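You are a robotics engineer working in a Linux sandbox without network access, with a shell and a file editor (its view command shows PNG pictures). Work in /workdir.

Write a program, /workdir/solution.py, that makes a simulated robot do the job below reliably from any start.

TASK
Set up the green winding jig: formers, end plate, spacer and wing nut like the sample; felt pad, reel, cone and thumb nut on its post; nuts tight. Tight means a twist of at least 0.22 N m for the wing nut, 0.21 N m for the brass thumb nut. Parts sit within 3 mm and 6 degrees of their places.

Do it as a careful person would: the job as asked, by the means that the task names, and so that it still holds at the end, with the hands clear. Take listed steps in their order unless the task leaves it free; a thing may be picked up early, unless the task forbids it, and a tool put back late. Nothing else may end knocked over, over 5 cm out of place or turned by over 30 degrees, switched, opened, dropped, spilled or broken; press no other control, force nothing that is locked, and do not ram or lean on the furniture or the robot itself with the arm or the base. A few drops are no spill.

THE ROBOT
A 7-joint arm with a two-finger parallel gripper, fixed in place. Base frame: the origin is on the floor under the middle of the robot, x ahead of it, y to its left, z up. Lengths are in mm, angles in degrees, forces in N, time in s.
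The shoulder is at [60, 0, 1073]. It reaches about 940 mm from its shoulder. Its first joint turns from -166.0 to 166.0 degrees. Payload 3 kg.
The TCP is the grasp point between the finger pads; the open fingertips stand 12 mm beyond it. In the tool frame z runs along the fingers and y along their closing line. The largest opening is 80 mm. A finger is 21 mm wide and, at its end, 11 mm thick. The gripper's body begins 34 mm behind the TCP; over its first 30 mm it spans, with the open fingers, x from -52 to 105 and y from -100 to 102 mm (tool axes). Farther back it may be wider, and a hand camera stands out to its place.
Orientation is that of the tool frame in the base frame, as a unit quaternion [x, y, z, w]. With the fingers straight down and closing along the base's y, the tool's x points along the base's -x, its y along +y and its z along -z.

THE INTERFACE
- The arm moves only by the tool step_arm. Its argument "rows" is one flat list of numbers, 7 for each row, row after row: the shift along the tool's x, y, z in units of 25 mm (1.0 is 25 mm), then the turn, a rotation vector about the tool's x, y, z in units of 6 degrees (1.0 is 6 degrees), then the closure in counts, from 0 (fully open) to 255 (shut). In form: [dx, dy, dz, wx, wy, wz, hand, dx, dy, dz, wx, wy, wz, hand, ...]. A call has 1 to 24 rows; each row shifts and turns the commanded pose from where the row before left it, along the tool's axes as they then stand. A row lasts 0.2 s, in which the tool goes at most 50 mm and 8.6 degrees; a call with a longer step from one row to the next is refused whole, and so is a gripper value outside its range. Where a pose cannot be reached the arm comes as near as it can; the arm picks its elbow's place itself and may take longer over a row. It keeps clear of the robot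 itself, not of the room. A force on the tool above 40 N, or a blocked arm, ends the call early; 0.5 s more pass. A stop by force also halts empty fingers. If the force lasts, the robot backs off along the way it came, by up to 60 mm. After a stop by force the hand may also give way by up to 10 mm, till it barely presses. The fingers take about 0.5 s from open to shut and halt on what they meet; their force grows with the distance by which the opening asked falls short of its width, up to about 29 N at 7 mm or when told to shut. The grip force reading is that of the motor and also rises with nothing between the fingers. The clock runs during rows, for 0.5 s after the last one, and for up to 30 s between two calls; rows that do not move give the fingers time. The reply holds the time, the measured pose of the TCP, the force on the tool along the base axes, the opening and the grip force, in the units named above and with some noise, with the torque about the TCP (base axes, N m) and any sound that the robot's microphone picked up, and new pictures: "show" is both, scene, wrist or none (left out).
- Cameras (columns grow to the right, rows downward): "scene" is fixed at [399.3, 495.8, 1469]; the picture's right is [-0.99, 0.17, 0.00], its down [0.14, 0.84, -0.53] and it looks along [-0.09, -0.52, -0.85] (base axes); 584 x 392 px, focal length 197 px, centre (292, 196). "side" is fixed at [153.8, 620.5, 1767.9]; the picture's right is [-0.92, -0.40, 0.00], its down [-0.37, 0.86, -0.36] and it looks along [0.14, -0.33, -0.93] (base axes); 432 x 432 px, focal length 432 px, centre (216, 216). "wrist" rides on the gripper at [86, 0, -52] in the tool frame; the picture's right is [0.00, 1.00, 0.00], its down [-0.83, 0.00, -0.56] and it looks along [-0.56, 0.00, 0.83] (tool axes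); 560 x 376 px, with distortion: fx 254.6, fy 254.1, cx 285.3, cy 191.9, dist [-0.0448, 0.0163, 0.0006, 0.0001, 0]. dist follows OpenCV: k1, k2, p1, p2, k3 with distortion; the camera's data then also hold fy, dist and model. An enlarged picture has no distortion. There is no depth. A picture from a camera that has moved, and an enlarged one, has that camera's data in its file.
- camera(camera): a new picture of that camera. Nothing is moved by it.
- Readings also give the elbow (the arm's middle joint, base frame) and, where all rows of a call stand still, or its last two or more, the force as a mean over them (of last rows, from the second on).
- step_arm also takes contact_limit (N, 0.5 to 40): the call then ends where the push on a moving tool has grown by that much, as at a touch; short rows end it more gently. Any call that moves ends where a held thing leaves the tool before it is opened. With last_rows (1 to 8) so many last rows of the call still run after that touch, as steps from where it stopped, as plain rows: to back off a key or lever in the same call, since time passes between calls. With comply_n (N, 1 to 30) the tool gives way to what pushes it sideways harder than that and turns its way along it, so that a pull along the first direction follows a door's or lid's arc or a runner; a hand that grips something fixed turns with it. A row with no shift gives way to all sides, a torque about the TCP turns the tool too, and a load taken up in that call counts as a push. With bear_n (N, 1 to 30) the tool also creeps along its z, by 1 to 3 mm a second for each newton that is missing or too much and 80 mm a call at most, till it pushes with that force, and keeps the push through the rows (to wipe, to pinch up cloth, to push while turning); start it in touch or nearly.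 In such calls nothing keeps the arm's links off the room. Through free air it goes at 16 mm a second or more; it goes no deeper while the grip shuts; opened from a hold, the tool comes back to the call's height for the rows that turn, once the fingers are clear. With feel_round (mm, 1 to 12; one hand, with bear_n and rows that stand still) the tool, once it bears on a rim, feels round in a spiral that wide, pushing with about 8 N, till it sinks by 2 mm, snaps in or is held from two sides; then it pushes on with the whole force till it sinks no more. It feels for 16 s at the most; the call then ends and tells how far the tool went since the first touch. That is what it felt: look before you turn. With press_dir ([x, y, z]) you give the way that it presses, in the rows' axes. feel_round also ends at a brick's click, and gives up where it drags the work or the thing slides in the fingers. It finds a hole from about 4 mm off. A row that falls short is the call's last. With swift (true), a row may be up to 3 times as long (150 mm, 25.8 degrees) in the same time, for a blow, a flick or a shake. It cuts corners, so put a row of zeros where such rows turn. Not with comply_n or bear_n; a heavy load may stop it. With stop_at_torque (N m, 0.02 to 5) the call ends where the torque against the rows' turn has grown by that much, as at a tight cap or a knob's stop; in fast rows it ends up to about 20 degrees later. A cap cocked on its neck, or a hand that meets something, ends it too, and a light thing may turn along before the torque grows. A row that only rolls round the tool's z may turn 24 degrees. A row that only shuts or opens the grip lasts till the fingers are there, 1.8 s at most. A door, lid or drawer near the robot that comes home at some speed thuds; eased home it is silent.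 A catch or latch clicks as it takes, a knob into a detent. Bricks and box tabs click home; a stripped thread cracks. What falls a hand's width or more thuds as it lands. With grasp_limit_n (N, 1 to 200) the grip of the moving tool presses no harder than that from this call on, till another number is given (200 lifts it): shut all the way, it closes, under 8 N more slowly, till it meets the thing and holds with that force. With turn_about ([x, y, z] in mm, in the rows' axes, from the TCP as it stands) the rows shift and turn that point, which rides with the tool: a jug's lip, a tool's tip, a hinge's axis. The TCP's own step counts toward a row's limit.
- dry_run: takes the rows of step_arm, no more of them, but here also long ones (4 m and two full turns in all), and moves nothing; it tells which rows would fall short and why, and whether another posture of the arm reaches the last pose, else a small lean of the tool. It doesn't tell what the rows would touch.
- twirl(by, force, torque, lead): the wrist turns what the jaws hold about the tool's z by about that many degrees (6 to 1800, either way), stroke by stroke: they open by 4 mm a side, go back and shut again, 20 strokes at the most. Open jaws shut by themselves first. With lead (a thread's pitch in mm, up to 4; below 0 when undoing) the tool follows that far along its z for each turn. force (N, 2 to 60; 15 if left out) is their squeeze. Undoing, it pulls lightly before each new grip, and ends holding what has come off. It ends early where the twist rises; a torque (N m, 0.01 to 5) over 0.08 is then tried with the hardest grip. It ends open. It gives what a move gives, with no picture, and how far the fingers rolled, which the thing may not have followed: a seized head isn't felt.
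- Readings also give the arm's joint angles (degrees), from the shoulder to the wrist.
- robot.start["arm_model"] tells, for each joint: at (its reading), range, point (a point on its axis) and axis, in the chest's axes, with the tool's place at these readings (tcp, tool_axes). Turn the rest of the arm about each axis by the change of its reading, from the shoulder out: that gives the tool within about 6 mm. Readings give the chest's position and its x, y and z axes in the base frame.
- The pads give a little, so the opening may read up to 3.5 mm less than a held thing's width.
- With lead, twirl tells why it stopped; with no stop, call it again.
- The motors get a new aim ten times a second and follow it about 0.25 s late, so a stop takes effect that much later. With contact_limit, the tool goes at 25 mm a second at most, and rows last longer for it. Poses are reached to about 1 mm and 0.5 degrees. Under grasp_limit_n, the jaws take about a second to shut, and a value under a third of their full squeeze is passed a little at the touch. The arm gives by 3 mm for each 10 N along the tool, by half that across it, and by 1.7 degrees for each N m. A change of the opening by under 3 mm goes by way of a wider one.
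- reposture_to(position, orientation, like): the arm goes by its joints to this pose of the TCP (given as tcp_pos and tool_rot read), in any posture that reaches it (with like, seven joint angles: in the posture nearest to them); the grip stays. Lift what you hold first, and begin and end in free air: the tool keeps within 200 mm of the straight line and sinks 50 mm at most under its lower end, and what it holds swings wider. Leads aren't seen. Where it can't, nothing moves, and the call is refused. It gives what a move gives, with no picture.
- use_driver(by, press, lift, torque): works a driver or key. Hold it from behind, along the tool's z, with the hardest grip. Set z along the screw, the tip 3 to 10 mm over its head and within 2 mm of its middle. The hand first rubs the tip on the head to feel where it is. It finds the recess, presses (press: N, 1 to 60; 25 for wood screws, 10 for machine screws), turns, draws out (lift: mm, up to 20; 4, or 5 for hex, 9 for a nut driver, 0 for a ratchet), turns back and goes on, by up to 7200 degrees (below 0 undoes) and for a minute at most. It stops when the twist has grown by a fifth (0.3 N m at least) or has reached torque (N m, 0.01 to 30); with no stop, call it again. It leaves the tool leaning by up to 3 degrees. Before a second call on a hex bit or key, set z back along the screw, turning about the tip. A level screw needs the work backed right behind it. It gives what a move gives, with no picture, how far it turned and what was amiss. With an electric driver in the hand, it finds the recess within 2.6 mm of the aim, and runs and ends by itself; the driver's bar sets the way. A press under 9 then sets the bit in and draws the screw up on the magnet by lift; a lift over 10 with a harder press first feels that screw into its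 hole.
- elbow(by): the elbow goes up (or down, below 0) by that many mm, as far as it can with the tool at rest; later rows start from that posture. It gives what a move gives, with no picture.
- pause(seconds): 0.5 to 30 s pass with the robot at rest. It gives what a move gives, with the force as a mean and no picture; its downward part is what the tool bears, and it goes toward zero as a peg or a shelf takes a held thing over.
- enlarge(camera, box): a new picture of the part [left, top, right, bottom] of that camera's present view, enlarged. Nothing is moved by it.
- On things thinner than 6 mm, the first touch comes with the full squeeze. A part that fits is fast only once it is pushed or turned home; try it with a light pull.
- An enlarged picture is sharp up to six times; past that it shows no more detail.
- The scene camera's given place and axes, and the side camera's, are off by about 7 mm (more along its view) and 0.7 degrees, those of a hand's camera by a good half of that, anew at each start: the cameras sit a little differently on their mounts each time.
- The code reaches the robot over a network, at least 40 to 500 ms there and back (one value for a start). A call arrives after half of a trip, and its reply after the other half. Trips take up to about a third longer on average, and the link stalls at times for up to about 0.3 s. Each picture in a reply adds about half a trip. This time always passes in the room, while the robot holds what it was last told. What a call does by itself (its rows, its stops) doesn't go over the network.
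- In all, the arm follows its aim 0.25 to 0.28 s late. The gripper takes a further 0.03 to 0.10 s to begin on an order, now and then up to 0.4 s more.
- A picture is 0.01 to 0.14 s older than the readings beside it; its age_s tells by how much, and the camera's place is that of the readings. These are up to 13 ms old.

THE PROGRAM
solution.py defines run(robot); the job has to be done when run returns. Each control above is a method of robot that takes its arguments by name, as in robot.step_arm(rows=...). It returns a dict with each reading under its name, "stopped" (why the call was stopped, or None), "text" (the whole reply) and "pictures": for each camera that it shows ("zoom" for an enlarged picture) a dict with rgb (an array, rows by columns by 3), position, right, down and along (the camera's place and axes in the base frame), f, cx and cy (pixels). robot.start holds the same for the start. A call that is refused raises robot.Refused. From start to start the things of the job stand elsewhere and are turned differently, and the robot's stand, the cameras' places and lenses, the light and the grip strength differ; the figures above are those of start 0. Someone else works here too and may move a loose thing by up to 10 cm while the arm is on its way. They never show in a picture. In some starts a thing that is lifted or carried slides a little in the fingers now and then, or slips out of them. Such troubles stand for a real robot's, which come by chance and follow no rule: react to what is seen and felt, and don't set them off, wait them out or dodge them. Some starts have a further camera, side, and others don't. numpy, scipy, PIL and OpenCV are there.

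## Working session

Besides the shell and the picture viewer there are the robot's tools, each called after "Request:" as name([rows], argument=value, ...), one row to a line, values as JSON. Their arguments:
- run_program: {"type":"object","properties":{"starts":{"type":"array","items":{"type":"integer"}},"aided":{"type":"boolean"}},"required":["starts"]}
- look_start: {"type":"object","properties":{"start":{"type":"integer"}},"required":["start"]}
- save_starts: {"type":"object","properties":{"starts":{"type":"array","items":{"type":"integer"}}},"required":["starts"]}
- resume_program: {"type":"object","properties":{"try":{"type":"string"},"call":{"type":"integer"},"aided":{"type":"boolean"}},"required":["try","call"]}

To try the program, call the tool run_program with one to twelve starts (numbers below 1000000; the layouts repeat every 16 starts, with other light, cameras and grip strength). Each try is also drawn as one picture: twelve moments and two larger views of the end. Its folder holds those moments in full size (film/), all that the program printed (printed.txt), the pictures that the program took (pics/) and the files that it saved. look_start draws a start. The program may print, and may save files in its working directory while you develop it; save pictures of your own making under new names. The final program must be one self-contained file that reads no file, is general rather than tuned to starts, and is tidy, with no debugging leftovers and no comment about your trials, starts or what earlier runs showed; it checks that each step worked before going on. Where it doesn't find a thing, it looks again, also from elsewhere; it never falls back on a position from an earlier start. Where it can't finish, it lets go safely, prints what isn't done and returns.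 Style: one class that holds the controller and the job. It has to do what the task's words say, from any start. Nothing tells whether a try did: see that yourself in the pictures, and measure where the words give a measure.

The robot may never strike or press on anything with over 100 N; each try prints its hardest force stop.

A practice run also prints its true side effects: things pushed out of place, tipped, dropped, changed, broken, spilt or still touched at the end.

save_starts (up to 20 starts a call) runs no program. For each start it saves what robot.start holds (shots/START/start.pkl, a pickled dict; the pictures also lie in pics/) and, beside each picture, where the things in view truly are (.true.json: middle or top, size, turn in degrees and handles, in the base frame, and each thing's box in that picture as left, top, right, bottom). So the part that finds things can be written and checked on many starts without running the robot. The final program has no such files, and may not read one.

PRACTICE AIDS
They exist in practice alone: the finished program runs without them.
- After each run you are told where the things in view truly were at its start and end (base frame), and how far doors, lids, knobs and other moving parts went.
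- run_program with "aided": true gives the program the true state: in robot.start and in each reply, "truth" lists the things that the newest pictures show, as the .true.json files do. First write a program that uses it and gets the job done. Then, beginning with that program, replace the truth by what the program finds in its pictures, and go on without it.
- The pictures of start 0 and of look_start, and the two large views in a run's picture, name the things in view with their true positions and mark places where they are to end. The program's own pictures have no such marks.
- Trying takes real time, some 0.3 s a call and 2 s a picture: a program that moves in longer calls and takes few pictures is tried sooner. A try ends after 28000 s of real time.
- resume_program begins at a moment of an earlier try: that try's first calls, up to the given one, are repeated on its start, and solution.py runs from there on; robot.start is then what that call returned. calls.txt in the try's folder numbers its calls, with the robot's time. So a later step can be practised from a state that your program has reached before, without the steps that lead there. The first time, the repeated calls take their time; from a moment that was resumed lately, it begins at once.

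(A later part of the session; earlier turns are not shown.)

View /workdir/tmp/maps.png

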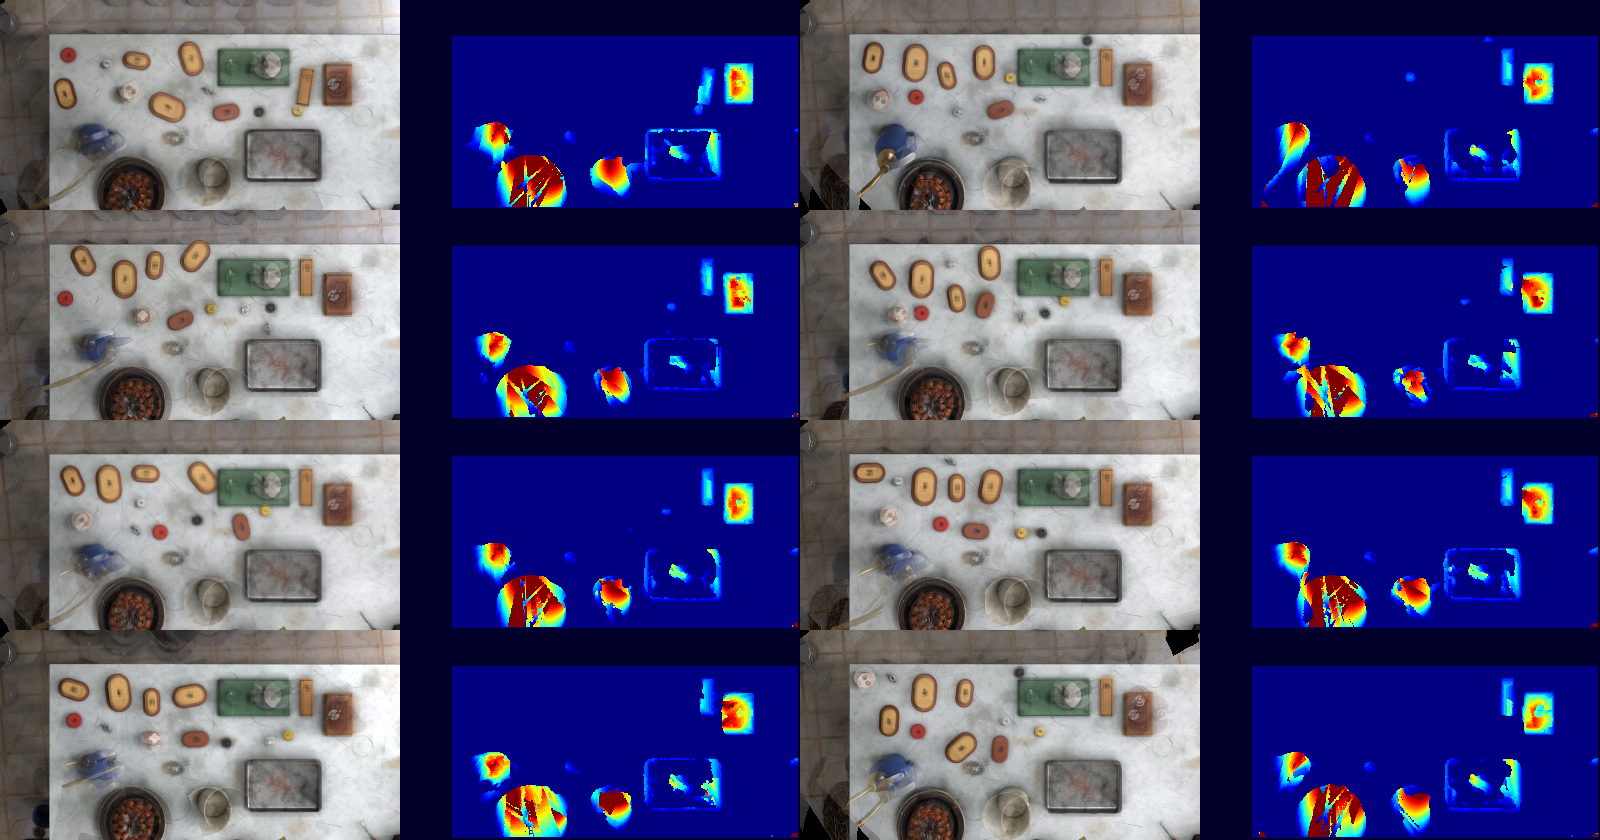

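Request:
run_program(starts=[81,82,83,86,90,92,94,95])

```text
start 81: the program ran to its end; ended at 838 s after 446 calls; force stops 0; side effects: none; picture: runs/034_start81/film.png
truly, at the start (base frame, mm): largest former middle [677.0, 255.0, 767.0], turned 21.0 degrees; large former middle [523.0, 203.0, 767.0], turned 152.0 degrees; small former middle [863.0, 11.0, 767.0], turned -29.0 degrees; smallest former middle [643.0, 92.0, 767.0], turned -144.0 degrees; end plate middle [561.0, 391.0, 765.0], turned 55.0 degrees; aluminium spacer middle [715.0, 36.0, 768.0], turned -93.0 degrees; red felt pad middle [774.0, -64.0, 764.0], turned -4.0 degrees; copper reel middle [729.0, 142.0, 782.0], turned -55.0 degrees; black cone middle [489.0, 461.0, 768.0], turned 13.0 degrees; wing nut middle [555.0, 306.0, 768.0], turned 103.0 degrees; brass thumb nut middle [408.0, 540.0, 767.0], turned 96.0 degrees; cone holder middle [340.0, 506.0, 768.0], turned 37.0 degrees; sample former set middle [265.0, 569.0, 823.0], turned -45.0 degrees
truly, at the end (base frame, mm): largest former middle [373.0, 390.0, 819.0], turned 135.0 degrees; large former middle [374.0, 390.0, 834.0], turned 135.0 degrees; small former middle [373.0, 390.0, 849.0], turned -45.0 degrees; smallest former middle [373.0, 390.0, 864.0], turned -45.0 degrees; end plate middle [373.0, 390.0, 877.0], turned 135.0 degrees; aluminium spacer middle [373.0, 391.0, 889.0], turned -48.0 degrees; red felt pad middle [459.0, 305.0, 784.0], turned 44.0 degrees; copper reel middle [458.0, 306.0, 810.0], turned -5.0 degrees; black cone middle [458.0, 306.0, 834.0], turned 60.0 degrees; wing nut middle [373.0, 390.0, 906.0], turned 93.0 degrees; brass thumb nut middle [458.0, 305.0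, 849.0], turned -61.0 degrees; cone holder middle [340.0, 506.0, 768.0], turned 37.0 degrees; plastic tub middle [714.0, 488.0, 803.0], turned 135.0 degrees; parts tray middle [530.0, 601.0, 772.0], turned 135.0 degrees; sample former set middle [265.0, 569.0, 823.0], turned -45.0 degrees
The jig is set up and both nuts are tight.

start 82: the program ran to its end; ended at 958 s after 522 calls; force stops 0; side effects: none; picture: runs/034_start82/film.png
truly, at the start (base frame, mm): largest former middle [701.0, -307.0, 767.0], turned -93.0 degrees; large former middle [825.0, -70.0, 767.0], turned -59.0 degrees; small former middle [691.0, -468.0, 767.0], turned 180.0 degrees; smallest former middle [689.0, -166.0, 767.0], turned 83.0 degrees; end plate middle [807.0, 100.0, 765.0], turned -162.0 degrees; aluminium spacer middle [697.0, -98.0, 768.0], turned 125.0 degrees; red felt pad middle [773.0, -495.0, 764.0], turned -141.0 degrees; copper reel middle [791.0, -415.0, 782.0], turned -82.0 degrees; black cone middle [844.0, 62.0, 773.0], turned 53.0 degrees; wing nut middle [798.0, -222.0, 768.0], turned 49.0 degrees; brass thumb nut middle [768.0, 186.0, 767.0], turned -114.0 degrees
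truly, at the end (base frame, mm): largest former middle [690.0, 112.0, 819.0], turned -90.0 degrees; large former middle [690.0, 112.0, 834.0], turned -90.0 degrees; small former middle [690.0, 112.0, 849.0], turned -90.0 degrees; smallest former middle [690.0, 112.0, 864.0], turned 90.0 degrees; end plate middle [690.0, 112.0, 877.0], turned -90.0 degrees; aluminium spacer middle [690.0, 112.0, 889.0], turned 140.0 degrees; red felt pad middle [690.0, -8.0, 784.0], turned 50.0 degrees; copper reel middle [691.0, -8.0, 810.0], turned 59.0 degrees; black cone middle [690.0, -8.0, 834.0], turned -29.0 degrees; wing nut middle [690.0, 112.0, 906.0], turned 46.0 degrees; brass thumb nut middle [690.0, -8.0, 849.0], turned 60.0 degrees; cone holder middle [690.0, 220.0, 768.0], turned 0.0 degrees; plastic tub middle [1000.0, -60.0, 803.0], turned 90.0 degrees; parts tray middle [950.0, 150.0, 772.0], turned 90.0 degrees; sample former set middle [740.0, 315.0, 823.0], turned -90.0 degrees
The jig is set up and both nuts are tight.

start 83: the program ran to its end; ended at 911 s after 534 calls; force stops 0; side effects: none; picture: runs/034_start83/film.png
truly, at the start (base frame, mm): largest former middle [727.0, 157.0, 767.0], turned -50.0 degrees; large former middle [581.0, 302.0, 767.0], turned -44.0 degrees; small former middle [806.0, 57.0, 767.0], turned 125.0 degrees; smallest former middle [687.0, 251.0, 767.0], turned -31.0 degrees; end plate middle [646.0, 437.0, 765.0], turned 63.0 degrees; aluminium spacer middle [742.0, 352.0, 768.0], turned -94.0 degrees; red felt pad middle [797.0, 231.0, 764.0], turned -55.0 degrees; copper reel middle [871.0, 158.0, 782.0], turned -55.0 degrees; black cone middle [315.0, 477.0, 768.0], turned -154.0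 degrees; wing nut middle [541.0, 499.0, 768.0], turned 135.0 degrees; brass thumb nut middle [560.0, 390.0, 767.0], turned -43.0 degrees; cone holder middle [332.0, 573.0, 768.0], turned 45.0 degrees; sample former set middle [301.0, 675.0, 823.0], turned -45.0 degrees
truly, at the end (base frame, mm): largest former middle [409.0, 496.0, 819.0], turned -45.0 degrees; large former middle [409.0, 496.0, 834.0], turned -45.0 degrees; small former middle [409.0, 496.0, 849.0], turned 135.0 degrees; smallest former middle [409.0, 497.0, 864.0], turned -46.0 degrees; end plate middle [408.0, 496.0, 876.0], turned 134.0 degrees; aluminium spacer middle [409.0, 496.0, 889.0], turned -71.0 degrees; red felt pad middle [494.0, 412.0, 784.0], turned 169.0 degrees; copper reel middle [493.0, 412.0, 810.0], turned 125.0 degrees; black cone middle [493.0, 412.0, 834.0], turned -56.0 degrees; wing nut middle [409.0, 496.0, 906.0], turned -97.0 degrees; brass thumb nut middle [494.0, 412.0, 849.0], turned 124.0 degrees; cone holder middle [332.0, 573.0, 768.0], turned 45.0 degrees; plastic tub middle [750.0, 594.0, 803.0], turned 135.0 degrees; parts tray middle [566.0, 707.0, 772.0], turned 135.0 degrees; sample former set middle [301.0, 675.0, 823.0], turned -45.0 degrees
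The jig is set up and both nuts are tight.

start 86: the program ran to its end; ended at 647 s after 409 calls; force stops 0; side effects: none; picture: runs/034_start86/film.png
truly, at the start (base frame, mm): largest former middle [586.0, 184.0, 767.0], turned -48.0 degrees; large former middle [408.0, 293.0, 767.0], turned -41.0 degrees; small former middle [660.0, 94.0, 767.0], turned 170.0 degrees; smallest former middle [553.0, 299.0, 767.0], turned -34.0 degrees; end plate middle [507.0, 374.0, 765.0], turned 116.0 degrees; aluminium spacer middle [493.0, 214.0, 768.0], turned 109.0 degrees; red felt pad middle [659.0, 256.0, 764.0], turned -46.0 degrees; copper reel middle [709.0, 214.0, 782.0], turned -45.0 degrees; black cone middle [396.0, 520.0, 768.0], turned -62.0 degrees; wing nut middle [454.0, 477.0, 768.0], turned -158.0 degrees; brass thumb nut middle [330.0, 533.0, 767.0], turned 27.0 degrees; cone holder middle [191.0, 573.0, 768.0], turned 45.0 degrees; sample former set middle [159.0, 675.0, 823.0], turned -45.0 degrees; parts tray middle [424.0, 707.0, 772.0], turned 135.0 degrees; plastic tub middle [608.0, 594.0, 803.0], turned 135.0 degrees
truly, at the end (base frame, mm): largest former middle [267.0, 497.0, 819.0], turned -45.0 degrees; large former middle [267.0, 496.0, 834.0], turned -45.0 degrees; small former middle [267.0, 497.0, 849.0], turned -45.0 degrees; smallest former middle [267.0, 496.0, 864.0], turned -45.0 degrees; end plate middle [267.0, 496.0, 877.0], turned 135.0 degrees; aluminium spacer middle [267.0, 497.0, 890.0], turned 147.0 degrees; red felt pad middle [352.0, 412.0, 784.0], turned 76.0 degrees; copper reel middle [352.0, 411.0, 810.0], turned 36.0 degrees; black cone middle [352.0, 412.0, 834.0], turned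 -117.0 degrees; wing nut middle [267.0, 496.0, 906.0], turned -22.0 degrees; brass thumb nut middle [352.0, 412.0, 849.0], turned -172.0 degrees; cone holder middle [191.0, 573.0, 768.0], turned 45.0 degrees; plastic tub middle [608.0, 594.0, 803.0], turned 135.0 degrees; parts tray middle [424.0, 707.0, 772.0], turned 135.0 degrees; sample former set middle [159.0, 675.0, 823.0], turned -45.0 degrees
The jig is set up and both nuts are tight.

start 90: the program ran to its end; ended at 831 s after 418 calls; force stops 0; side effects: none; picture: runs/034_start90/film.png
truly, at the start (base frame, mm): largest former middle [615.0, 286.0, 767.0], turned -44.0 degrees; large former middle [515.0, 374.0, 767.0], turned 119.0 degrees; small former middle [737.0, 136.0, 767.0], turned 4.0 degrees; smallest former middle [595.0, 486.0, 767.0], turned -47.0 degrees; end plate middle [541.0, 561.0, 765.0], turned 142.0 degrees; aluminium spacer middle [474.0, 598.0, 768.0], turned -136.0 degrees; red felt pad middle [689.0, 361.0, 764.0], turned -73.0 degrees; copper reel middle [826.0, 226.0, 782.0], turned 138.0 degrees; black cone middle [327.0, 704.0, 768.0], turned -135.0 degrees; wing nut middle [634.0, 208.0, 768.0], turned 27.0 degrees; brass thumb nut middle [473.0, 630.0, 767.0], turned -24.0 degrees
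truly, at the end (base frame, mm): largest former middle [338.0, 567.0, 819.0], turned -45.0 degrees; large former middle [338.0, 567.0, 834.0], turned 135.0 degrees; small former middle [338.0, 567.0, 849.0], turned 135.0 degrees; smallest former middle [338.0, 567.0, 864.0], turned -45.0 degrees; end plate middle [338.0, 567.0, 877.0], turned 135.0 degrees; aluminium spacer middle [338.0, 567.0, 890.0], turned -130.0 degrees; red felt pad middle [423.0, 483.0, 784.0], turned 41.0 degrees; copper reel middle [423.0, 482.0, 810.0], turned -162.0 degrees; black cone middle [423.0, 482.0, 834.0], turned -57.0 degrees; wing nut middle [338.0, 567.0, 906.0], turned 119.0 degrees; brass thumb nut middle [423.0, 482.0, 849.0], turned 103.0 degrees; cone holder middle [262.0, 643.0, 768.0], turned 45.0 degrees; plastic tub middle [679.0, 665.0, 803.0], turned 135.0 degrees; parts tray middle [495.0, 778.0, 772.0], turned 135.0 degrees; sample former set middle [230.0, 746.0, 823.0], turned -45.0 degrees
The jig is set up and both nuts are tight.

start 92: the program ran to its end; ended at 636 s after 401 calls; force stops 0; side effects: none; picture: runs/034_start92/film.png
truly, at the start (base frame, mm): largest former middle [427.0, 576.0, 767.0], turned -4.0 degrees; large former middle [316.0, 739.0, 767.0], turned -48.0 degrees; small former middle [532.0, 659.0, 767.0], turned -3.0 degrees; smallest former middle [306.0, 577.0, 767.0], turned -6.0 degrees; end plate middle [199.0, 743.0, 765.0], turned 175.0 degrees; aluminium spacer middle [185.0, 662.0, 768.0], turned -155.0 degrees; red felt pad middle [445.0, 691.0, 764.0], turned 119.0 degrees; copper reel middle [602.0, 535.0, 782.0], turned 12.0 degrees; black cone middle [140.0, 515.0, 768.0], turned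 124.0 degrees; wing nut middle [523.0, 532.0, 768.0], turned 132.0 degrees; brass thumb nut middle [80.0, 692.0, 767.0], turned 51.0 degrees; cone holder middle [-120.0, 590.0, 768.0], turned 90.0 degrees; sample former set middle [-215.0, 640.0, 823.0], turned 0.0 degrees
truly, at the end (base frame, mm): largest former middle [-12.0, 590.0, 819.0], turned 0.0 degrees; large former middle [-12.0, 590.0, 834.0], turned 0.0 degrees; small former middle [-12.0, 590.0, 849.0], turned 0.0 degrees; smallest former middle [-12.0, 590.0, 864.0], turned 0.0 degrees; end plate middle [-12.0, 590.0, 877.0], turned 180.0 degrees; aluminium spacer middle [-12.0, 590.0, 890.0], turned -137.0 degrees; red felt pad middle [108.0, 590.0, 784.0], turned -141.0 degrees; copper reel middle [108.0, 590.0, 810.0], turned 62.0 degrees; black cone middle [108.0, 590.0, 834.0], turned 171.0 degrees; wing nut middle [-12.0, 590.0, 906.0], turned 7.0 degrees; brass thumb nut middle [108.0, 590.0, 849.0], turned 29.0 degrees; cone holder middle [-120.0, 590.0, 768.0], turned 90.0 degrees; plastic tub middle [160.0, 900.0, 803.0], turned 180.0 degrees; parts tray middle [-50.0, 850.0, 772.0], turned -180.0 degrees; sample former set middle [-215.0, 640.0, 823.0], turned 0.0 degrees
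The jig is set up and both nuts are tight.

start 94: the program ran to its end; ended at 892 s after 430 calls; force stops 0; side effects: none; picture: runs/034_start94/film.png
truly, at the start (base frame, mm): largest former middle [239.0, -636.0, 767.0], turned -134.0 degrees; large former middle [418.0, -482.0, 767.0], turned 103.0 degrees; small former middle [154.0, -716.0, 767.0], turned -89.0 degrees; smallest former middle [355.0, -575.0, 767.0], turned -132.0 degrees; end plate middle [626.0, -440.0, 765.0], turned 68.0 degrees; aluminium spacer middle [268.0, -553.0, 768.0], turned -53.0 degrees; red felt pad middle [530.0, -518.0, 764.0], turned 5.0 degrees; copper reel middle [300.0, -762.0, 782.0], turned -134.0 degrees; black cone middle [469.0, -327.0, 768.0], turned -38.0 degrees; wing nut middle [459.0, -596.0, 768.0], turned 88.0 degrees; brass thumb nut middle [650.0, -437.0, 777.0], turned -128.0 degrees
truly, at the end (base frame, mm): largest former middle [567.0, -338.0, 819.0], turned -135.0 degrees; large former middle [567.0, -338.0, 834.0], turned 45.0 degrees; small former middle [567.0, -338.0, 849.0], turned 45.0 degrees; smallest former middle [567.0, -338.0, 864.0], turned -135.0 degrees; end plate middle [567.0, -338.0, 877.0], turned 45.0 degrees; aluminium spacer middle [567.0, -338.0, 890.0], turned -12.0 degrees; red felt pad middle [482.0, -423.0, 784.0], turned -46.0 degrees; copper reel middle [482.0, -423.0, 810.0], turned -43.0 degrees; black cone middle [482.0, -423.0, 834.0], turned 62.0 degrees; wing nut middle [567.0, -338.0, 906.0], turned -161.0 degrees; brass thumb nut middle [482.0, -423.0, 849.0], turned 103.0 degrees; cone holder middle [643.0, -262.0, 768.0], turned -45.0 degrees; plastic tub middle [665.0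, -679.0, 803.0], turned 45.0 degrees; parts tray middle [778.0, -495.0, 772.0], turned 45.0 degrees; sample former set middle [746.0, -230.0, 823.0], turned -135.0 degrees
The jig is set up and both nuts are tight.

start 95: the program ran to its end; ended at 1223 s after 659 calls; force stops 0; side effects: none; picture: runs/034_start95/film.png
truly, at the start (base frame, mm): largest former middle [620.0, -292.0, 767.0], turned -96.0 degrees; large former middle [569.0, -76.0, 767.0], turned -17.0 degrees; small former middle [782.0, -142.0, 767.0], turned -133.0 degrees; smallest former middle [632.0, -198.0, 767.0], turned -91.0 degrees; end plate middle [787.0, -25.0, 765.0], turned -61.0 degrees; aluminium spacer middle [726.0, 153.0, 768.0], turned 101.0 degrees; red felt pad middle [588.0, -430.0, 764.0], turned 3.0 degrees; copper reel middle [727.0, -360.0, 782.0], turned -91.0 degrees; black cone middle [588.0, 151.0, 780.0], turned 6.0 degrees; wing nut middle [726.0, -461.0, 768.0], turned -159.0 degrees; brass thumb nut middle [681.0, 230.0, 772.0], turned 126.0 degrees
truly, at the end (base frame, mm): largest former middle [640.0, 162.0, 819.0], turned -90.0 degrees; large former middle [640.0, 162.0, 834.0], turned 89.0 degrees; small former middle [640.0, 162.0, 849.0], turned -90.0 degrees; smallest former middle [640.0, 162.0, 864.0], turned -90.0 degrees; end plate middle [640.0, 162.0, 877.0], turned -90.0 degrees; aluminium spacer middle [640.0, 163.0, 889.0], turned 124.0 degrees; red felt pad middle [641.0, 43.0, 784.0], turned 53.0 degrees; copper reel middle [640.0, 42.0, 810.0], turned -11.0 degrees; black cone middle [640.0, 42.0, 834.0], turned -99.0 degrees; wing nut middle [640.0, 162.0, 906.0], turned -113.0 degrees; brass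 thumb nut middle [640.0, 42.0, 849.0], turned 63.0 degrees; cone holder middle [640.0, 270.0, 768.0], turned 0.0 degrees; plastic tub middle [950.0, -10.0, 803.0], turned 90.0 degrees; parts tray middle [900.0, 200.0, 772.0], turned 90.0 degrees; sample former set middle [690.0, 365.0, 823.0], turned -90.0 degrees
Not done: tightening the thumb nut
```

```bash
cd /workdir && python3 sm.py runs/034_start* && grep -n "tighten thumb" runs/034_start95/log.txt | head; ls runs/034_start95 | grep -v pkl
```

```text
start81 survey x |clear |largeforme p f |largeforme p |smallforme p x set_down p |smallforme p |endplate p f |space p |wingnut p x set_down p run_down |feltpad p |reel p |cone p f |thumbnut p x set_down p run_down ||T wingnut |wingnut |wingnut ||T thumbnut |thumbnut |thumbnut END real 1014 cpu 56
start82 survey X x |clear p(cone) x set_down p(thumbnut) x set_down |largeforme p |largeforme p |smallforme p |smallforme p |endplate p DROP put_on_pin-FAIL find p x set_down p |space p |wingnut p f run_down |feltpad p x set_down p |reel p x set_down p DROP put_on_pin-FAIL find p |cone p |thumbnut p run_down ||T wingnut |wingnut |wingnut ||T thumbnut |thumbnut |thumbnut END real 1182 cpu 142
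start83 survey |clear p(cone) x set_down p(thumbnut) DROP set_down find |largeforme p DROP put_on_pin-FAIL find p f |largeforme p |smallforme p |smallforme p |endplate p f |space p |wingnut p x set_down p run_down |feltpad PICKFAIL find PICKFAIL p x set_down p f |reel p x set_down p |cone p |thumbnut p x set_down p f run_down ||T wingnut |wingnut |wingnut ||T thumbnut |thumbnut |thumbnut END real 1184 cpu 81
start86 survey |clear p(thumbnut) x set_down |largeforme p |largeforme p |smallforme p f |smallforme p |endplate p f |space p f |wingnut p run_down |feltpad p f |reel p |cone p |thumbnut p run_down ||T wingnut |wingnut |wingnut ||T thumbnut |thumbnut |thumbnut END real 844 cpu 43
start90 survey |clear p(cone) x set_down |largeforme p |largeforme p |smallforme p |smallforme p |endplate p |space p |wingnut p f run_down |feltpad PICKFAIL find p |reel p |cone p f |thumbnut p run_down ||T wingnut |wingnut |wingnut ||T thumbnut |thumbnut |thumbnut END real 960 cpu 52
start92 REFUSED REFUSED survey x x |clear |largeforme p |largeforme p |smallforme p x set_down p f |smallforme p |endplate p |space p |wingnut p run_down |feltpad p |reel p |cone p |thumbnut p run_down ||T wingnut |wingnut |wingnut ||T thumbnut |thumbnut |thumbnut END real 797 cpu 63
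start94 survey x x |clear p(thumbnut) x set_down p(cone) x set_down |largeforme p |largeforme p |smallforme p |smallforme p |endplate p |space p |wingnut p run_down |feltpad p |reel p |cone p f |thumbnut p run_down ||T wingnut |wingnut |wingnut ||T thumbnut |thumbnut |thumbnut END real 1088 cpu 48
start95 survey x x x |clear p(cone) x set_down p(thumbnut) X set_down X X X X survey x find p(thumbnut) DROP set_down find |largeforme p |largeforme p |smallforme p |smallforme p |endplate PICKFAIL find p DROP put_on_pin-FAIL X X find p |space p x set_down p |wingnut p x set_down p run_down |feltpad p |reel p |cone p |thumbnut p ||T wingnut |wingnut |wingnut ||T thumbnut |thumbnut |thumbnut |thumbnut tighten-FAIL END real 1510 cpu 122
2054:     > tighten thumb nut 
calls.txt
film
film.png
log.txt
pics
printed.txt
solution.py
```

```bash
cd /workdir && n=$(grep -n "install thumb" runs/034_start95/log.txt | head -1 | cut -d: -f1); tail -n +$n runs/034_start95/log.txt | grep -v "err \[" | cut -c1-230 | head -190
```

```text
     > install thumb nut 
       > height_on_pin thumb nut 
       < height_on_pin None cpu 0.0 real 1080
       > pick_up thumb nut 
         > plan_grasp thumb nut array 
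         < plan_grasp {tool=<765.1 103.1 777.6 y19.3 t0.0> hold=<0.0 0.0 17.5 y15.0 t0.0> span=28.12 opening=42.12 cost=2.08} cpu 0.5 real 1081
         #461 step 4  t891 <640.5 42.2 1005.3 y-114.9 t0.1> F [0.1, 0.6, -0.2] Tz -0.01 w 40.8 0.1 q [-26, 11, 31, 116, -7, 54, -56]  
         #462 repo 0  t896 <765.4 103.0 1004.9 y19.6 t0.2> F [-0.5, 0.0, -0.3] Tz -0.03 w 40.8 0.0 q [7, 33, 2, 81, -1, 66, -191]  
         #463 step 1  t897 <765.4 102.8 1004.8 y19.5 t0.2> F [0.7, 0.8, -0.8] Tz 0.0 w 42.0 0.0 q [7, 33, 2, 81, -1, 66, -191]  
         #464 step 5  t899 <765.7 103.0 822.7 y19.5 t0.2> F [0.4, 0.0, 0.1] Tz 0.0 w 42.0 0.1 q [8, 47, 1, 86, -1, 48, -191]  
         > look_again thumb nut [<765.1 103.1 760.1 y4.3 t0.0>] reach=6
           = sweep  [<768.3 103.9 760.1 y4.3 t0.0>]
           = fit [view134] {frame=<768.5 103.7 760.1 y4.3 t0.0> support=0.63 evidence=45.74}
         < look_again [{frame=<768.5 103.7 760.1 y4.3 t0.0> support=0.63 evidence=45.74} view134] cpu 0.0 real 1089
         #466 step 1  t900 <769.1 103.7 822.7 y19.5 t0.2> F [-0.1, -0.1, 0.0] Tz 0.02 w 42.0 0.0 q [8, 48, 1, 85, -1, 48, -191]  
         > lower <768.5 103.7 777.6 y19.3 t0.0> 
           #467 step 10 {'contact_limit': 4} t903 <769.1 104.1 777.4 y19.5 t0.2> F [0.6, -0.1, -0.3] Tz 0.01 w 42.0 0.1 q [7, 52, 2, 83, -2, 45, -190]  
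         < lower -0.15 cpu 0.0 real 1093
         #468 step 1  t905 <769.0 104.2 777.3 y19.5 t0.2> F [0.3, -0.5, -0.7] Tz 0.01 w 28.2 23.8 q [7, 52, 2, 83, -2, 45, -190]  
       < pick_up True cpu 0.7 real 1094
       > put_on_pin  
         > yaw_for_pin thumb nut 
         < yaw_for_pin 231.00 cpu 0.0 real 1094
         > carry <640.9 41.9 877.1 y-24.0 t0.0> array 
           > route [768.5, 103.7, 777.6] [640.9, 41.9, 877.1] 15.71 
           < route [[768.5, 103.7, 777.6], [640.9, 41.9, 877.1]] cpu 0.1 real 1094
           #469 step 9  t907 <639.9 41.8 906.2 y-24.2 t0.2> F [-1.0, -0.6, -0.6] Tz 0.0 w 28.2 23.7 q [12, 18, -8, 120, 4, 41, -154]  
         < carry True cpu 0.1 real 1098
         > measure_hold  
           = sweep  [<-3.6 -0.0 -21.5 y-15.0 t0.0>]
           = fit [view135] {frame=<-1.8 0.3 -20.4 y-15.0 t0.0> support=0.78 evidence=52.13}
           = fit [view135] {frame=<-1.6 0.3 -20.2 y-15.0 t0.0> support=0.78 evidence=52.11}
           = sweep  [<-2.4 -0.0 -20.5 y-15.0 t0.0> <-5.0 -0.0 -25.4 y-15.1 t6.0> <-4.7 -0.0 -22.6 y-16.3 t24.0>]
           = fit [view135] {frame=<-1.8 0.4 -20.1 y-15.0 t0.6> support=0.78 evidence=52.90}
           = fit [view135] {frame=<-6.1 0.3 -25.9 y-15.1 t4.7> support=0.71 evidence=50.06}
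           = fit [view135] {frame=<-2.1 0.1 -20.3 y-16.2 t22.9> support=0.57 evidence=30.37}
           = fit [view135] {frame=<-1.4 0.3 -19.7 y-15.0 t0.9> support=0.80 evidence=55.02}
         < measure_hold True cpu 0.4 real 1099
         #471 step 3  t910 <642.5 40.6 879.7 y-24.1 t0.1> F [-0.1, -0.5, -1.1] Tz -0.03 w 28.2 24.2 q [12, 22, -8, 120, 4, 38, -155]  
         > slide_on thumb nut <642.4 40.8 870.5 y-24.0 t0.0> 
           > lower <642.4 40.8 870.5 y-24.0 t0.0> 
             #472 step 2 {'contact_limit': 4} t911 <642.4 41.1 870.5 y-24.1 t0.2> F [2.0, 0.6, -0.6] Tz 0.0 w 28.3 24.2 q [11, 23, -7, 120, 4, 37, -155]  
           < lower 0.04 cpu 0.0 real 1103
           #473 step 6 {'bear_n': 3} t913 <638.2 40.9 863.7 y-156.3 t0.7> F [-12.7, -1.3, 1.8] Tz 0.01 w 28.2 24.0 q [30, 26, -27, 120, 18, 39, -32]  
         < slide_on True cpu 0.0 real 1106
       < put_on_pin True cpu 0.6 real 1106
       #474 step 1  t915 <638.1 41.1 863.6 y-156.6 t0.8> F [0.7, -0.4, 0.1] Tz 0.0 w 41.9 0.1 q [30, 26, -27, 120, 18, 39, -32]  
       > look_at_pin thumb nut 
         #475 step 4  t917 <641.9 40.7 910.2 y-156.1 t0.3> F [0.3, -0.3, -0.1] Tz 0.01 w 41.9 0.1 q [32, 21, -29, 119, 14, 43, -29]  
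         > look_again thumb nut [<640.9 41.9 842.1 y-180.0 t0.0> <640.9 41.9 844.1 y-180.0 t0.0> <640.9 41.9 846.1 y-180.0 t0.0> <640.9 41.9 848.1 y-180.0 t0.0> <640.9 41.9 850.1 y-180.0 t0.0> <640.9 41.9 852.1 y-180.0 t0.0> <640.
           = sweep  [<638.5 41.1 842.1 y-180.0 t0.0> <638.5 41.1 844.1 y-180.0 t0.0>]
           = fit [view136] {frame=<638.0 40.9 842.1 y-180.0 t0.0> support=0.63 evidence=44.67}
           = fit [view136] {frame=<637.0 40.4 844.1 y-180.0 t0.0> support=0.62 evidence=42.89}
         < look_again [{frame=<638.0 40.9 842.1 y-180.0 t0.0> support=0.63 evidence=44.67} view136] cpu 0.1 real 1111
         > height_on_pin thumb nut 
         < height_on_pin -4.16 cpu 0.0 real 1111
       < look_at_pin None cpu 0.1 real 1111
       > height_on_pin thumb nut 
       < height_on_pin -4.16 cpu 0.0 real 1111
     < install True cpu 1.4 real 1111
     > tighten wing nut 
       > install wing nut 
         > height_on_pin wing nut 
         < height_on_pin 1.34 cpu 0.0 real 1111
       < install True cpu 0.0 real 1111
       > grip_nut wing nut 
         > height_on_pin wing nut 
         < height_on_pin 1.34 cpu 0.0 real 1111
         #477 step 3  t918 <641.6 41.6 1005.0 y-156.0 t0.2> F [-0.6, 0.4, -0.8] Tz 0.0 w 41.9 0.1 q [33, 12, -30, 116, 7, 55, -25]  
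         #478 repo 0  t920 <640.6 162.2 1004.5 y-119.3 t0.1> F [-0.1, -0.8, -0.5] Tz -0.02 w 41.9 0.1 q [19, 13, -4, 112, 1, 55, -46]  
         #479 step 1  t921 <640.6 161.9 1004.5 y-119.5 t0.1> F [-0.3, -0.5, -0.2] Tz 0.0 w 47.9 0.0 q [19, 13, -4, 112, 1, 55, -46]  
         #480 step 2  t922 <640.8 162.0 942.4 y-119.6 t0.0> F [0.5, -0.2, 0.4] Tz 0.0 w 47.9 0.0 q [15, 18, 0, 114, 0, 48, -45]  
         > lower <640.8 161.9 912.9 y-119.6 t0.0> 
           #481 step 6 {'contact_limit': 4} t924 <641.0 161.7 913.1 y-119.5 t0.1> F [-0.1, 0.3, -0.5] Tz 0.02 w 47.9 0.1 q [15, 21, 1, 115, 0, 44, -45]  
         < lower 0.20 cpu 0.0 real 1116
         #482 step 1  t926 <640.0 162.1 913.3 y-119.5 t0.0> F [-2.6, 0.9, 1.4] Tz 0.0 w 15.7 24.1 q [15, 21, 1, 116, 0, 44, -45]  
       < grip_nut True cpu 0.0 real 1117
       > turn_on wing nut 5 
         #483 step 3 {'stop_at_torque': 0.15} t927 <640.1 162.1 913.1 y175.6 t0.0> F [-2.8, -0.6, -0.4] Tz -0.03 w 15.7 24.5 q [24, 21, -8, 115, 4, 44, 17]  
         #484 step 1  t928 <640.9 161.9 912.7 y175.6 t0.0> F [0.4, 0.0, 0.3] Tz 0.0 w 48.7 0.1 q [24, 21, -8, 115, 4, 44, 17]  
         #485 step 8  t931 <640.9 162.0 912.2 y-4.2 t0.3> F [0.6, -0.1, 0.1] Tz -0.01 w 48.7 0.1 q [-2, 22, 18, 115, -10, 44, -154]  
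         #486 step 1  t932 <641.0 162.4 912.2 y-4.2 t0.2> F [0.4, 1.1, 0.9] Tz 0.03 w 15.3 23.7 q [-2, 22, 18, 115, -10, 44, -154]  
         #487 step 8 {'stop_at_torque': 0.15} t934 <639.2 162.3 911.7 y175.2 t0.3> F [-4.3, 0.9, 0.1] Tz -0.02 w 15.3 23.7 q [23, 21, -8, 116, 4, 44, 18]  
         #488 step 1  t936 <639.3 162.4 911.7 y175.1 t0.3> F [0.2, -0.2, 0.3] Tz 0.0 w 48.8 0.1 q [23, 21, -8, 116, 4, 44, 18]  
         #489 step 8  t938 <641.4 162.0 911.7 y-4.0 t0.3> F [0.5, 0.4, 0.1] Tz -0.04 w 48.8 0.0 q [-5, 22, 21, 115, -11, 44, -153]  
         #490 step 1  t939 <641.4 162.0 911.8 y-4.4 t0.2> F [0.2, 0.7, -0.5] Tz -0.05 w 15.6 24.1 q [-5, 22, 21, 115, -11, 44, -153]  
         #491 step 8 {'stop_at_torque': 0.15} t942 <638.9 162.1 911.1 y175.2 t0.1> F [-6.2, 1.6, 1.2] Tz 0.03 w 15.6 23.7 q [22, 21, -7, 116, 4, 44, 18]  
         #492 step 1  t944 <638.9 162.1 911.1 y174.8 t0.1> F [0.2, -0.2, -0.6] Tz 0.01 w 48.8 0.1 q [22, 21, -7, 116, 4, 44, 18]  
         #493 step 8  t946 <640.8 162.1 910.7 y-3.9 t0.3> F [0.8, 0.6, -0.8] Tz -0.02 w 48.8 0.1 q [-5, 23, 22, 115, -12, 45, -153]  
         #494 step 1  t947 <640.9 162.2 911.0 y-4.4 t0.2> F [-0.7, 0.4, -0.2] Tz -0.02 w 15.4 23.7 q [-5, 23, 22, 115, -12, 45, -152]  
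         #495 step 8 {'stop_at_torque': 0.15} t949 <640.8 162.2 910.4 y175.6 t0.2> F [0.5, 1.1, -0.1] Tz -0.02 w 14.7 23.7 q [22, 21, -7, 115, 3, 44, 18]  
         #496 step 1  t951 <640.9 162.1 910.4 y175.6 t0.2> F [0.3, -0.1, -0.2] Tz 0.02 w 48.5 0.1 q [22, 21, -7, 115, 3, 44, 18]  
         #497 step 8  t953 <640.8 161.5 911.4 y-3.9 t0.3> F [0.0, -1.2, -0.8] Tz 0.0 w 48.5 0.0 q [-6, 23, 22, 115, -12, 45, -153]  
         #498 step 1  t954 <640.9 162.2 911.3 y-4.4 t0.3> F [-0.4, -0.3, -0.3] Tz -0.01 w 14.7 24.5 q [-6, 23, 22, 115, -12, 45, -152]  
         #499 step 8 {'stop_at_torque': 0.15} t956 <640.6 161.7 911.2 y-43.7 t0.3> F [0.4, -0.4, 0.5] Tz 0.04 w 14.7 23.8 q [0, 22, 16, 115, -9, 44, -115] stopped in row 3: the torque grew by the amount asked; the commanded p 
           STOPTEXT stopped in row 3: the torque grew by the amount asked; the commanded pose is now the measured one
       < turn_on True cpu 0.1 real 1152
       > twist_tight wing nut 
         #500 step 1  t957 <640.6 161.7 911.2 y-43.7 t0.3> F [0.2, 0.0, -0.3] Tz -0.01 w 48.7 0.0 q [0, 22, 16, 115, -9, 44, -115]  
         #501 step 1  t958 <640.6 161.7 911.2 y-43.7 t0.3> F [-0.3, -0.5, -0.2] Tz -0.03 w 48.7 0.0 q [0, 22, 16, 115, -9, 44, -115]  
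         #502 step 1  t959 <640.6 161.7 911.2 y-43.7 t0.3> F [-0.1, 0.4, 0.3] Tz 0.06 w 14.6 24.5 q [0, 22, 16, 115, -9, 44, -115]  
         #503 step 24 {'stop_at_torque': 0.374} t966 <639.9 161.8 911.2 y-95.2 t0.5> F [-3.1, 0.4, 0.1] Tz 0.28 w 14.9 23.6 q [7, 21, 9, 115, -5, 44, -66]  
         #504 step 22 {'stop_at_torque': 0.374} t972 <639.7 162.1 911.1 y-141.6 t0.3> F [-0.2, 0.2, -0.8] Tz 0.25 w 14.8 23.7 q [14, 21, 2, 115, -1, 44, -22] stopped in row 22: the torque grew by the amount asked; the commanded  
           STOPTEXT stopped in row 22: the torque grew by the amount asked; the commanded pose is now the measured one
       < twist_tight True cpu 0.0 real 1179
       > leave_nut wing nut 
         #505 step 1  t973 <639.7 162.1 911.1 y-142.1 t0.3> F [-0.1, 0.1, 0.2] Tz 0.0 w 47.9 0.1 q [14, 21, 2, 115, -1, 44, -22]  
         > look_at_pin wing nut 
           #506 step 4  t975 <639.3 161.9 956.7 y-142.1 t0.3> F [-0.8, 0.0, -0.3] Tz -0.03 w 47.9 0.0 q [14, 17, 2, 114, -1, 50, -22]  
           > look_again wing nut [<640.8 161.9 898.1 y90.0 t0.0> <640.8 161.9 900.1 y90.0 t0.0> <640.8 161.9 902.1 y90.0 t0.0> <640.8 161.9 904.1 y90.0 t0.0> <640.8 161.9 906.1 y90.0 t0.0> <640.8 161.9 908.1 y90.0 t0.0> <640.8 161
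             = sweep  [<640.0 161.1 898.1 y-110.0 t0.0> <639.2 160.3 900.1 y-110.0 t0.0>]
             = fit [view137] {frame=<640.4 161.6 898.1 y-113.1 t0.0> support=0.87 evidence=90.71}
             = fit [view137] {frame=<639.1 160.6 900.1 y-113.4 t0.0> support=0.86 evidence=89.45}
           < look_again [{frame=<640.4 161.6 898.1 y-113.1 t0.0> support=0.87 evidence=90.71} view137] cpu 1.6 real 1184
           > height_on_pin wing nut 
           < height_on_pin -0.61 cpu 0.0 real 1184
         < look_at_pin None cpu 1.6 real 1184
       < leave_nut None cpu 1.6 real 1184
       > install wing nut 
         > height_on_pin wing nut 
         < height_on_pin -0.61 cpu 0.0 real 1184
       < install True cpu 0.0 real 1184
     < tighten True cpu 1.7 real 1184
     > tighten thumb nut 
       > install thumb nut 
         > height_on_pin thumb nut 
         < height_on_pin -4.16 cpu 0.0 real 1184
       < install True cpu 0.0 real 1184
       > grip_nut thumb nut 
         > height_on_pin thumb nut 
         < height_on_pin -4.16 cpu 0.0 real 1184
         #508 step 2  t978 <640.7 162.5 1005.2 y-142.1 t0.3> F [0.7, 0.8, -0.7] Tz -0.02 w 47.9 0.1 q [13, 13, 2, 111, -1, 56, -22]  
         #509 repo 0  t982 <641.3 42.1 1005.3 y-24.1 t0.2> F [-1.1, -0.8, 0.7] Tz 0.04 w 47.9 0.1 q [0, 10, 4, 116, -1, 54, -151]  
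         #510 step 1  t983 <641.3 42.2 1005.2 y-24.1 t0.2> F [0.7, 0.3, -0.4] Tz 0.0 w 41.0 0.0 q [0, 10, 4, 116, -1, 54, -151]  
         #511 step 3  t984 <641.1 41.8 889.7 y-24.1 t0.1> F [0.4, -0.6, 1.1] Tz 0.0 w 41.0 0.2 q [3, 20, 1, 120, 0, 40, -152]  
         > lower <640.9 41.9 859.6 y-24.0 t0.0> 
           #512 step 7 {'contact_limit': 4} t986 <640.9 42.0 859.4 y-24.1 t0.2> F [0.3, 0.1, 0.6] Tz 0.02 w 41.0 0.1 q [3, 24, 1, 120, -1, 36, -151]  
         < lower -0.15 cpu 0.0 real 1190
         #513 step 1  t988 <640.8 42.0 859.2 y-24.1 t0.2> F [0.1, 0.3, -1.0] Tz 0.02 w 29.0 23.7 q [3, 24, 1, 120, -1, 36, -151]  
       < grip_nut True cpu 0.0 real 1192
       > turn_on thumb nut 5 
         #514 step 6 {'stop_at_torque': 0.15} t990 <639.7 41.9 859.2 y-156.3 t0.5> F [-5.5, -1.0, 1.7] Tz 0.03 w 29.0 23.5 q [25, 26, -21, 120, 15, 37, -30]  
         #515 step 1  t991 <639.7 42.1 859.2 y-156.3 t0.5> F [-0.9, -0.6, -1.1] Tz -0.02 w 41.6 0.0 q [25, 25, -21, 120, 15, 37, -30]  
         #516 step 6  t993 <641.4 42.2 859.9 y-23.8 t0.3> F [-0.2, -0.5, 0.6] Tz -0.01 w 41.6 0.1 q [2, 24, 2, 120, -2, 36, -150]  
         #517 step 1  t994 <641.1 42.1 859.7 y-23.9 t0.3> F [0.0, 0.4, 0.5] Tz 0.02 w 28.1 23.6 q [2, 24, 3, 120, -2, 36, -151]  
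         #518 step 6 {'stop_at_torque': 0.15} t996 <640.0 41.8 859.7 y-155.9 t0.0> F [-0.3, 0.4, 0.7] Tz 0.0 w 28.0 24.3 q [24, 25, -20, 120, 14, 37, -29]  
         #519 step 1  t998 <640.0 41.9 859.7 y-156.0 t0.0> F [-0.6, 0.0, 0.5] Tz 0.01 w 41.2 0.0 q [24, 25, -20, 120, 14, 37, -29]  
         #520 step 6  t1000 <640.6 41.8 859.8 y-23.3 t0.1> F [-0.4, 1.1, 0.0] Tz -0.05 w 41.2 0.1 q [2, 24, 2, 120, -1, 36, -152]  
         #521 step 1  t1001 <640.6 41.7 859.8 y-23.8 t0.1> F [-0.3, 0.4, -0.3] Tz 0.0 w 28.4 23.8 q [2, 24, 2, 120, -1, 36, -151]  
         #522 step 6 {'stop_at_torque': 0.15} t1003 <640.2 41.9 859.8 y-156.2 t0.2> F [-2.9, 0.5, 1.2] Tz 0.02 w 28.4 24.0 q [25, 25, -21, 120, 14, 37, -29]  
         #523 step 1  t1004 <641.1 41.6 859.6 y-156.0 t0.2> F [0.0, -0.1, -0.2] Tz -0.01 w 41.3 0.1 q [24, 25, -20, 120, 14, 37, -30]  
         #524 step 6  t1006 <641.3 41.9 859.2 y-23.5 t0.2> F [-0.4, -0.9, 0.2] Tz -0.04 w 41.3 0.2 q [1, 24, 4, 120, -2, 36, -151]  
         #525 step 1  t1007 <640.9 42.0 859.4 y-23.9 t0.3> F [-0.4, 0.1, 0.4] Tz 0.0 w 28.2 24.0 q [1, 24, 3, 121, -2, 36, -150]  
         #526 step 6 {'stop_at_torque': 0.15} t1009 <640.0 41.8 859.4 y-156.3 t0.2> F [-3.1, 0.7, 1.8] Tz 0.02 w 28.2 23.5 q [25, 25, -21, 120, 15, 37, -30]  
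         #527 step 1  t1010 <641.1 41.0 859.6 y-156.1 t0.2> F [-0.5, -0.4, -0.1] Tz -0.01 w 41.7 0.1 q [25, 25, -21, 120, 15, 37, -30]  
         #528 step 6  t1012 <640.9 41.8 859.7 y-23.9 t0.2> F [-0.6, -0.4, -0.7] Tz 0.01 w 41.7 0.0 q [1, 24, 3, 120, -2, 36, -151]  
         #529 step 1  t1013 <640.7 41.7 860.4 y-24.0 t0.2> F [-0.4, -0.5, 0.3] Tz 0.0 w 27.9 24.0 q [1, 24, 3, 120, -2, 36, -150]  
         #530 step 6 {'stop_at_torque': 0.15} t1015 <639.8 41.9 859.8 y-156.2 t0.2> F [-3.3, 0.0, 2.4] Tz 0.01 w 28.2 23.9 q [24, 25, -20, 120, 14, 37, -29]  
         #531 step 1  t1016 <640.9 41.5 859.8 y-156.2 t0.1> F [0.6, -0.5, -0.3] Tz 0.01 w 42.1 0.1 q [24, 25, -20, 120, 14, 37, -29]  
         #532 step 6  t1018 <641.3 41.5 860.0 y-23.4 t0.1> F [0.4, -0.3, 1.3] Tz 0.0 w 42.1 0.1 q [2, 24, 2, 120, -1, 36, -152]  
         #533 step 1  t1020 <640.9 41.7 859.5 y-23.9 t0.2> F [-0.7, 0.5, -0.5] Tz 0.01 w 28.7 24.5 q [2, 24, 2, 120, -1, 36, -151]  
         #534 step 6 {'stop_at_torque': 0.15} t1022 <640.1 42.0 859.6 y-156.5 t0.2> F [-4.7, -0.5, 1.8] Tz -0.03 w 28.7 24.0 q [24, 25, -20, 120, 14, 37, -29]  
         #535 step 1  t1023 <640.1 42.1 859.6 y-156.5 t0.2> F [-0.4, 0.1, -0.2] Tz 0.03 w 41.8 0.0 q [24, 25, -20, 120, 14, 37, -29]  
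         #536 step 6  t1025 <641.1 42.4 859.1 y-23.7 t0.4> F [0.3, -0.4, -0.1] Tz -0.04 w 41.8 0.1 q [1, 24, 3, 121, -3, 36, -150]  
         #537 step 1  t1026 <641.0 42.3 859.0 y-24.2 t0.2> F [-0.3, -0.3, -0.9] Tz 0.03 w 28.2 23.7 q [1, 24, 3, 121, -2, 36, -150]  
         #538 step 6 {'stop_at_torque': 0.15} t1028 <639.9 42.0 858.9 y-156.2 t0.1> F [-2.3, 0.1, -0.2] Tz 0.02 w 28.1 24.0 q [23, 25, -19, 120, 14, 37, -29]  
         #539 step 1  t1029 <641.2 41.3 858.8 y-156.2 t0.1> F [-1.2, 0.0, -0.4] Tz 0.03 w 41.2 0.1 q [23, 25, -19, 120, 14, 37, -29]  
         #540 step 6  t1031 <640.7 42.0 859.0 y-23.5 t0.3> F [-0.7, -0.3, -1.1] Tz -0.02 w 41.2 0.0 q [1, 24, 3, 120, -2, 36, -151]  
         #541 step 1  t1032 <640.6 42.0 858.9 y-23.9 t0.3> F [-0.4, -0.7, 0.3] Tz -0.01 w 28.7 24.0 q [1, 24, 3, 120, -2, 36, -150]  
         #542 step 6 {'stop_at_torque': 0.15} t1034 <640.3 42.1 859.0 y-156.1 t0.3> F [-3.1, -0.1, 0.2] Tz 0.02 w 28.7 24.4 q [24, 25, -20, 120, 14, 37, -29]  
         #543 step 1  t1036 <640.6 42.1 859.1 y-156.1 t0.2> F [-0.1, -0.3, -0.2] Tz -0.01 w 41.5 0.0 q [24, 25, -20, 120, 14, 37, -29]  
         #544 step 6  t1038 <640.8 41.6 859.1 y-23.5 t0.1> F [0.5, -0.1, -0.1] Tz -0.04 w 41.5 0.1 q [0, 24, 4, 120, -3, 36, -151]  
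         #545 step 1  t1039 <640.8 41.7 859.3 y-23.9 t0.0> F [-0.1, 0.6, -0.5] Tz 0.02 w 28.7 24.0 q [0, 24, 4, 120, -3, 36, -150]  
         #546 step 6 {'stop_at_torque': 0.15} t1041 <640.1 42.0 859.5 y-156.3 t0.3> F [-4.6, 0.1, 2.1] Tz 0.01 w 28.4 24.2 q [23, 25, -19, 120, 13, 37, -28]  
         #547 step 1  t1042 <640.1 42.0 859.5 y-156.5 t0.3> F [-0.3, -0.5, 0.3] Tz 0.0 w 41.4 0.1 q [23, 25, -19, 120, 13, 37, -28]  
         #548 step 6  t1044 <640.8 42.4 859.8 y-23.3 t0.3> F [0.0, 0.3, 0.0] Tz -0.01 w 41.4 0.1 q [-1, 24, 5, 121, -4, 36, -150]  
         #549 step 1  t1046 <640.7 42.4 859.6 y-23.8 t0.3> F [-0.3, 0.2, 0.0] Tz -0.02 w 28.2 23.6 q [-1, 24, 5, 120, -3, 36, -150]  
         #550 step 6 {'stop_at_torque': 0.15} t1047 <640.3 41.9 859.6 y-156.1 t0.1> F [-3.2, 0.2, 1.2] Tz 0.01 w 28.2 24.3 q [22, 25, -18, 120, 13, 37, -29]  
         #551 step 1  t1048 <641.2 41.7 859.5 y-156.1 t0.1> F [-1.0, 0.4, 0.4] Tz 0.0 w 42.3 0.0 q [22, 25, -18, 120, 13, 37, -29]  
         #552 step 6  t1050 <640.5 41.6 859.6 y-23.4 t0.3> F [0.4, -0.3, 0.4] Tz 0.01 w 42.3 0.0 q [-1, 24, 5, 120, -4, 36, -150]  
         #553 step 1  t1052 <640.7 41.6 859.5 y-24.0 t0.2> F [0.5, -0.5, -0.7] Tz -0.02 w 28.5 23.8 q [-1, 24, 5, 120, -3, 36, -150]  
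         #554 step 6 {'stop_at_torque': 0.15} t1054 <640.0 41.7 859.5 y-144.4 t0.1> F [-4.8, -1.6, 1.5] Tz 0.01 w 28.5 24.1 q [20, 25, -16, 120, 11, 36, -39]  
       < turn_on False cpu 0.2 real 1291
       > leave_nut thumb nut 
         #555 step 1  t1055 <640.0 42.0 859.5 y-144.4 t0.1> F [-0.3, -0.2, -0.3] Tz -0.01 w 42.1 0.1 q [20, 24, -16, 120, 11, 36, -39]  
         > look_at_pin thumb nut 
           #556 step 4  t1057 <640.6 41.4 905.9 y-143.9 t0.1> F [0.1, -0.2, 0.4] Tz 0.02 w 42.1 0.1 q [21, 19, -17, 120, 8, 42, -38]  
           > look_again thumb nut [<640.9 41.9 842.1 y-180.0 t0.0> <640.9 41.9 844.1 y-180.0 t0.0> <640.9 41.9 846.1 y-180.0 t0.0> <640.9 41.9 848.1 y-180.0 t0.0> <640.9 41.9 850.1 y-180.0 t0.0> <640.9 41.9 852.1 y-180.0 t0.0> <64
             = sweep  [<639.3 40.3 842.1 y-180.0 t0.0> <638.5 39.5 844.1 y-180.0 t0.0>]
             = fit [view138] {frame=<638.9 40.3 842.1 y-180.0 t0.0> support=0.60 evidence=39.77}
```

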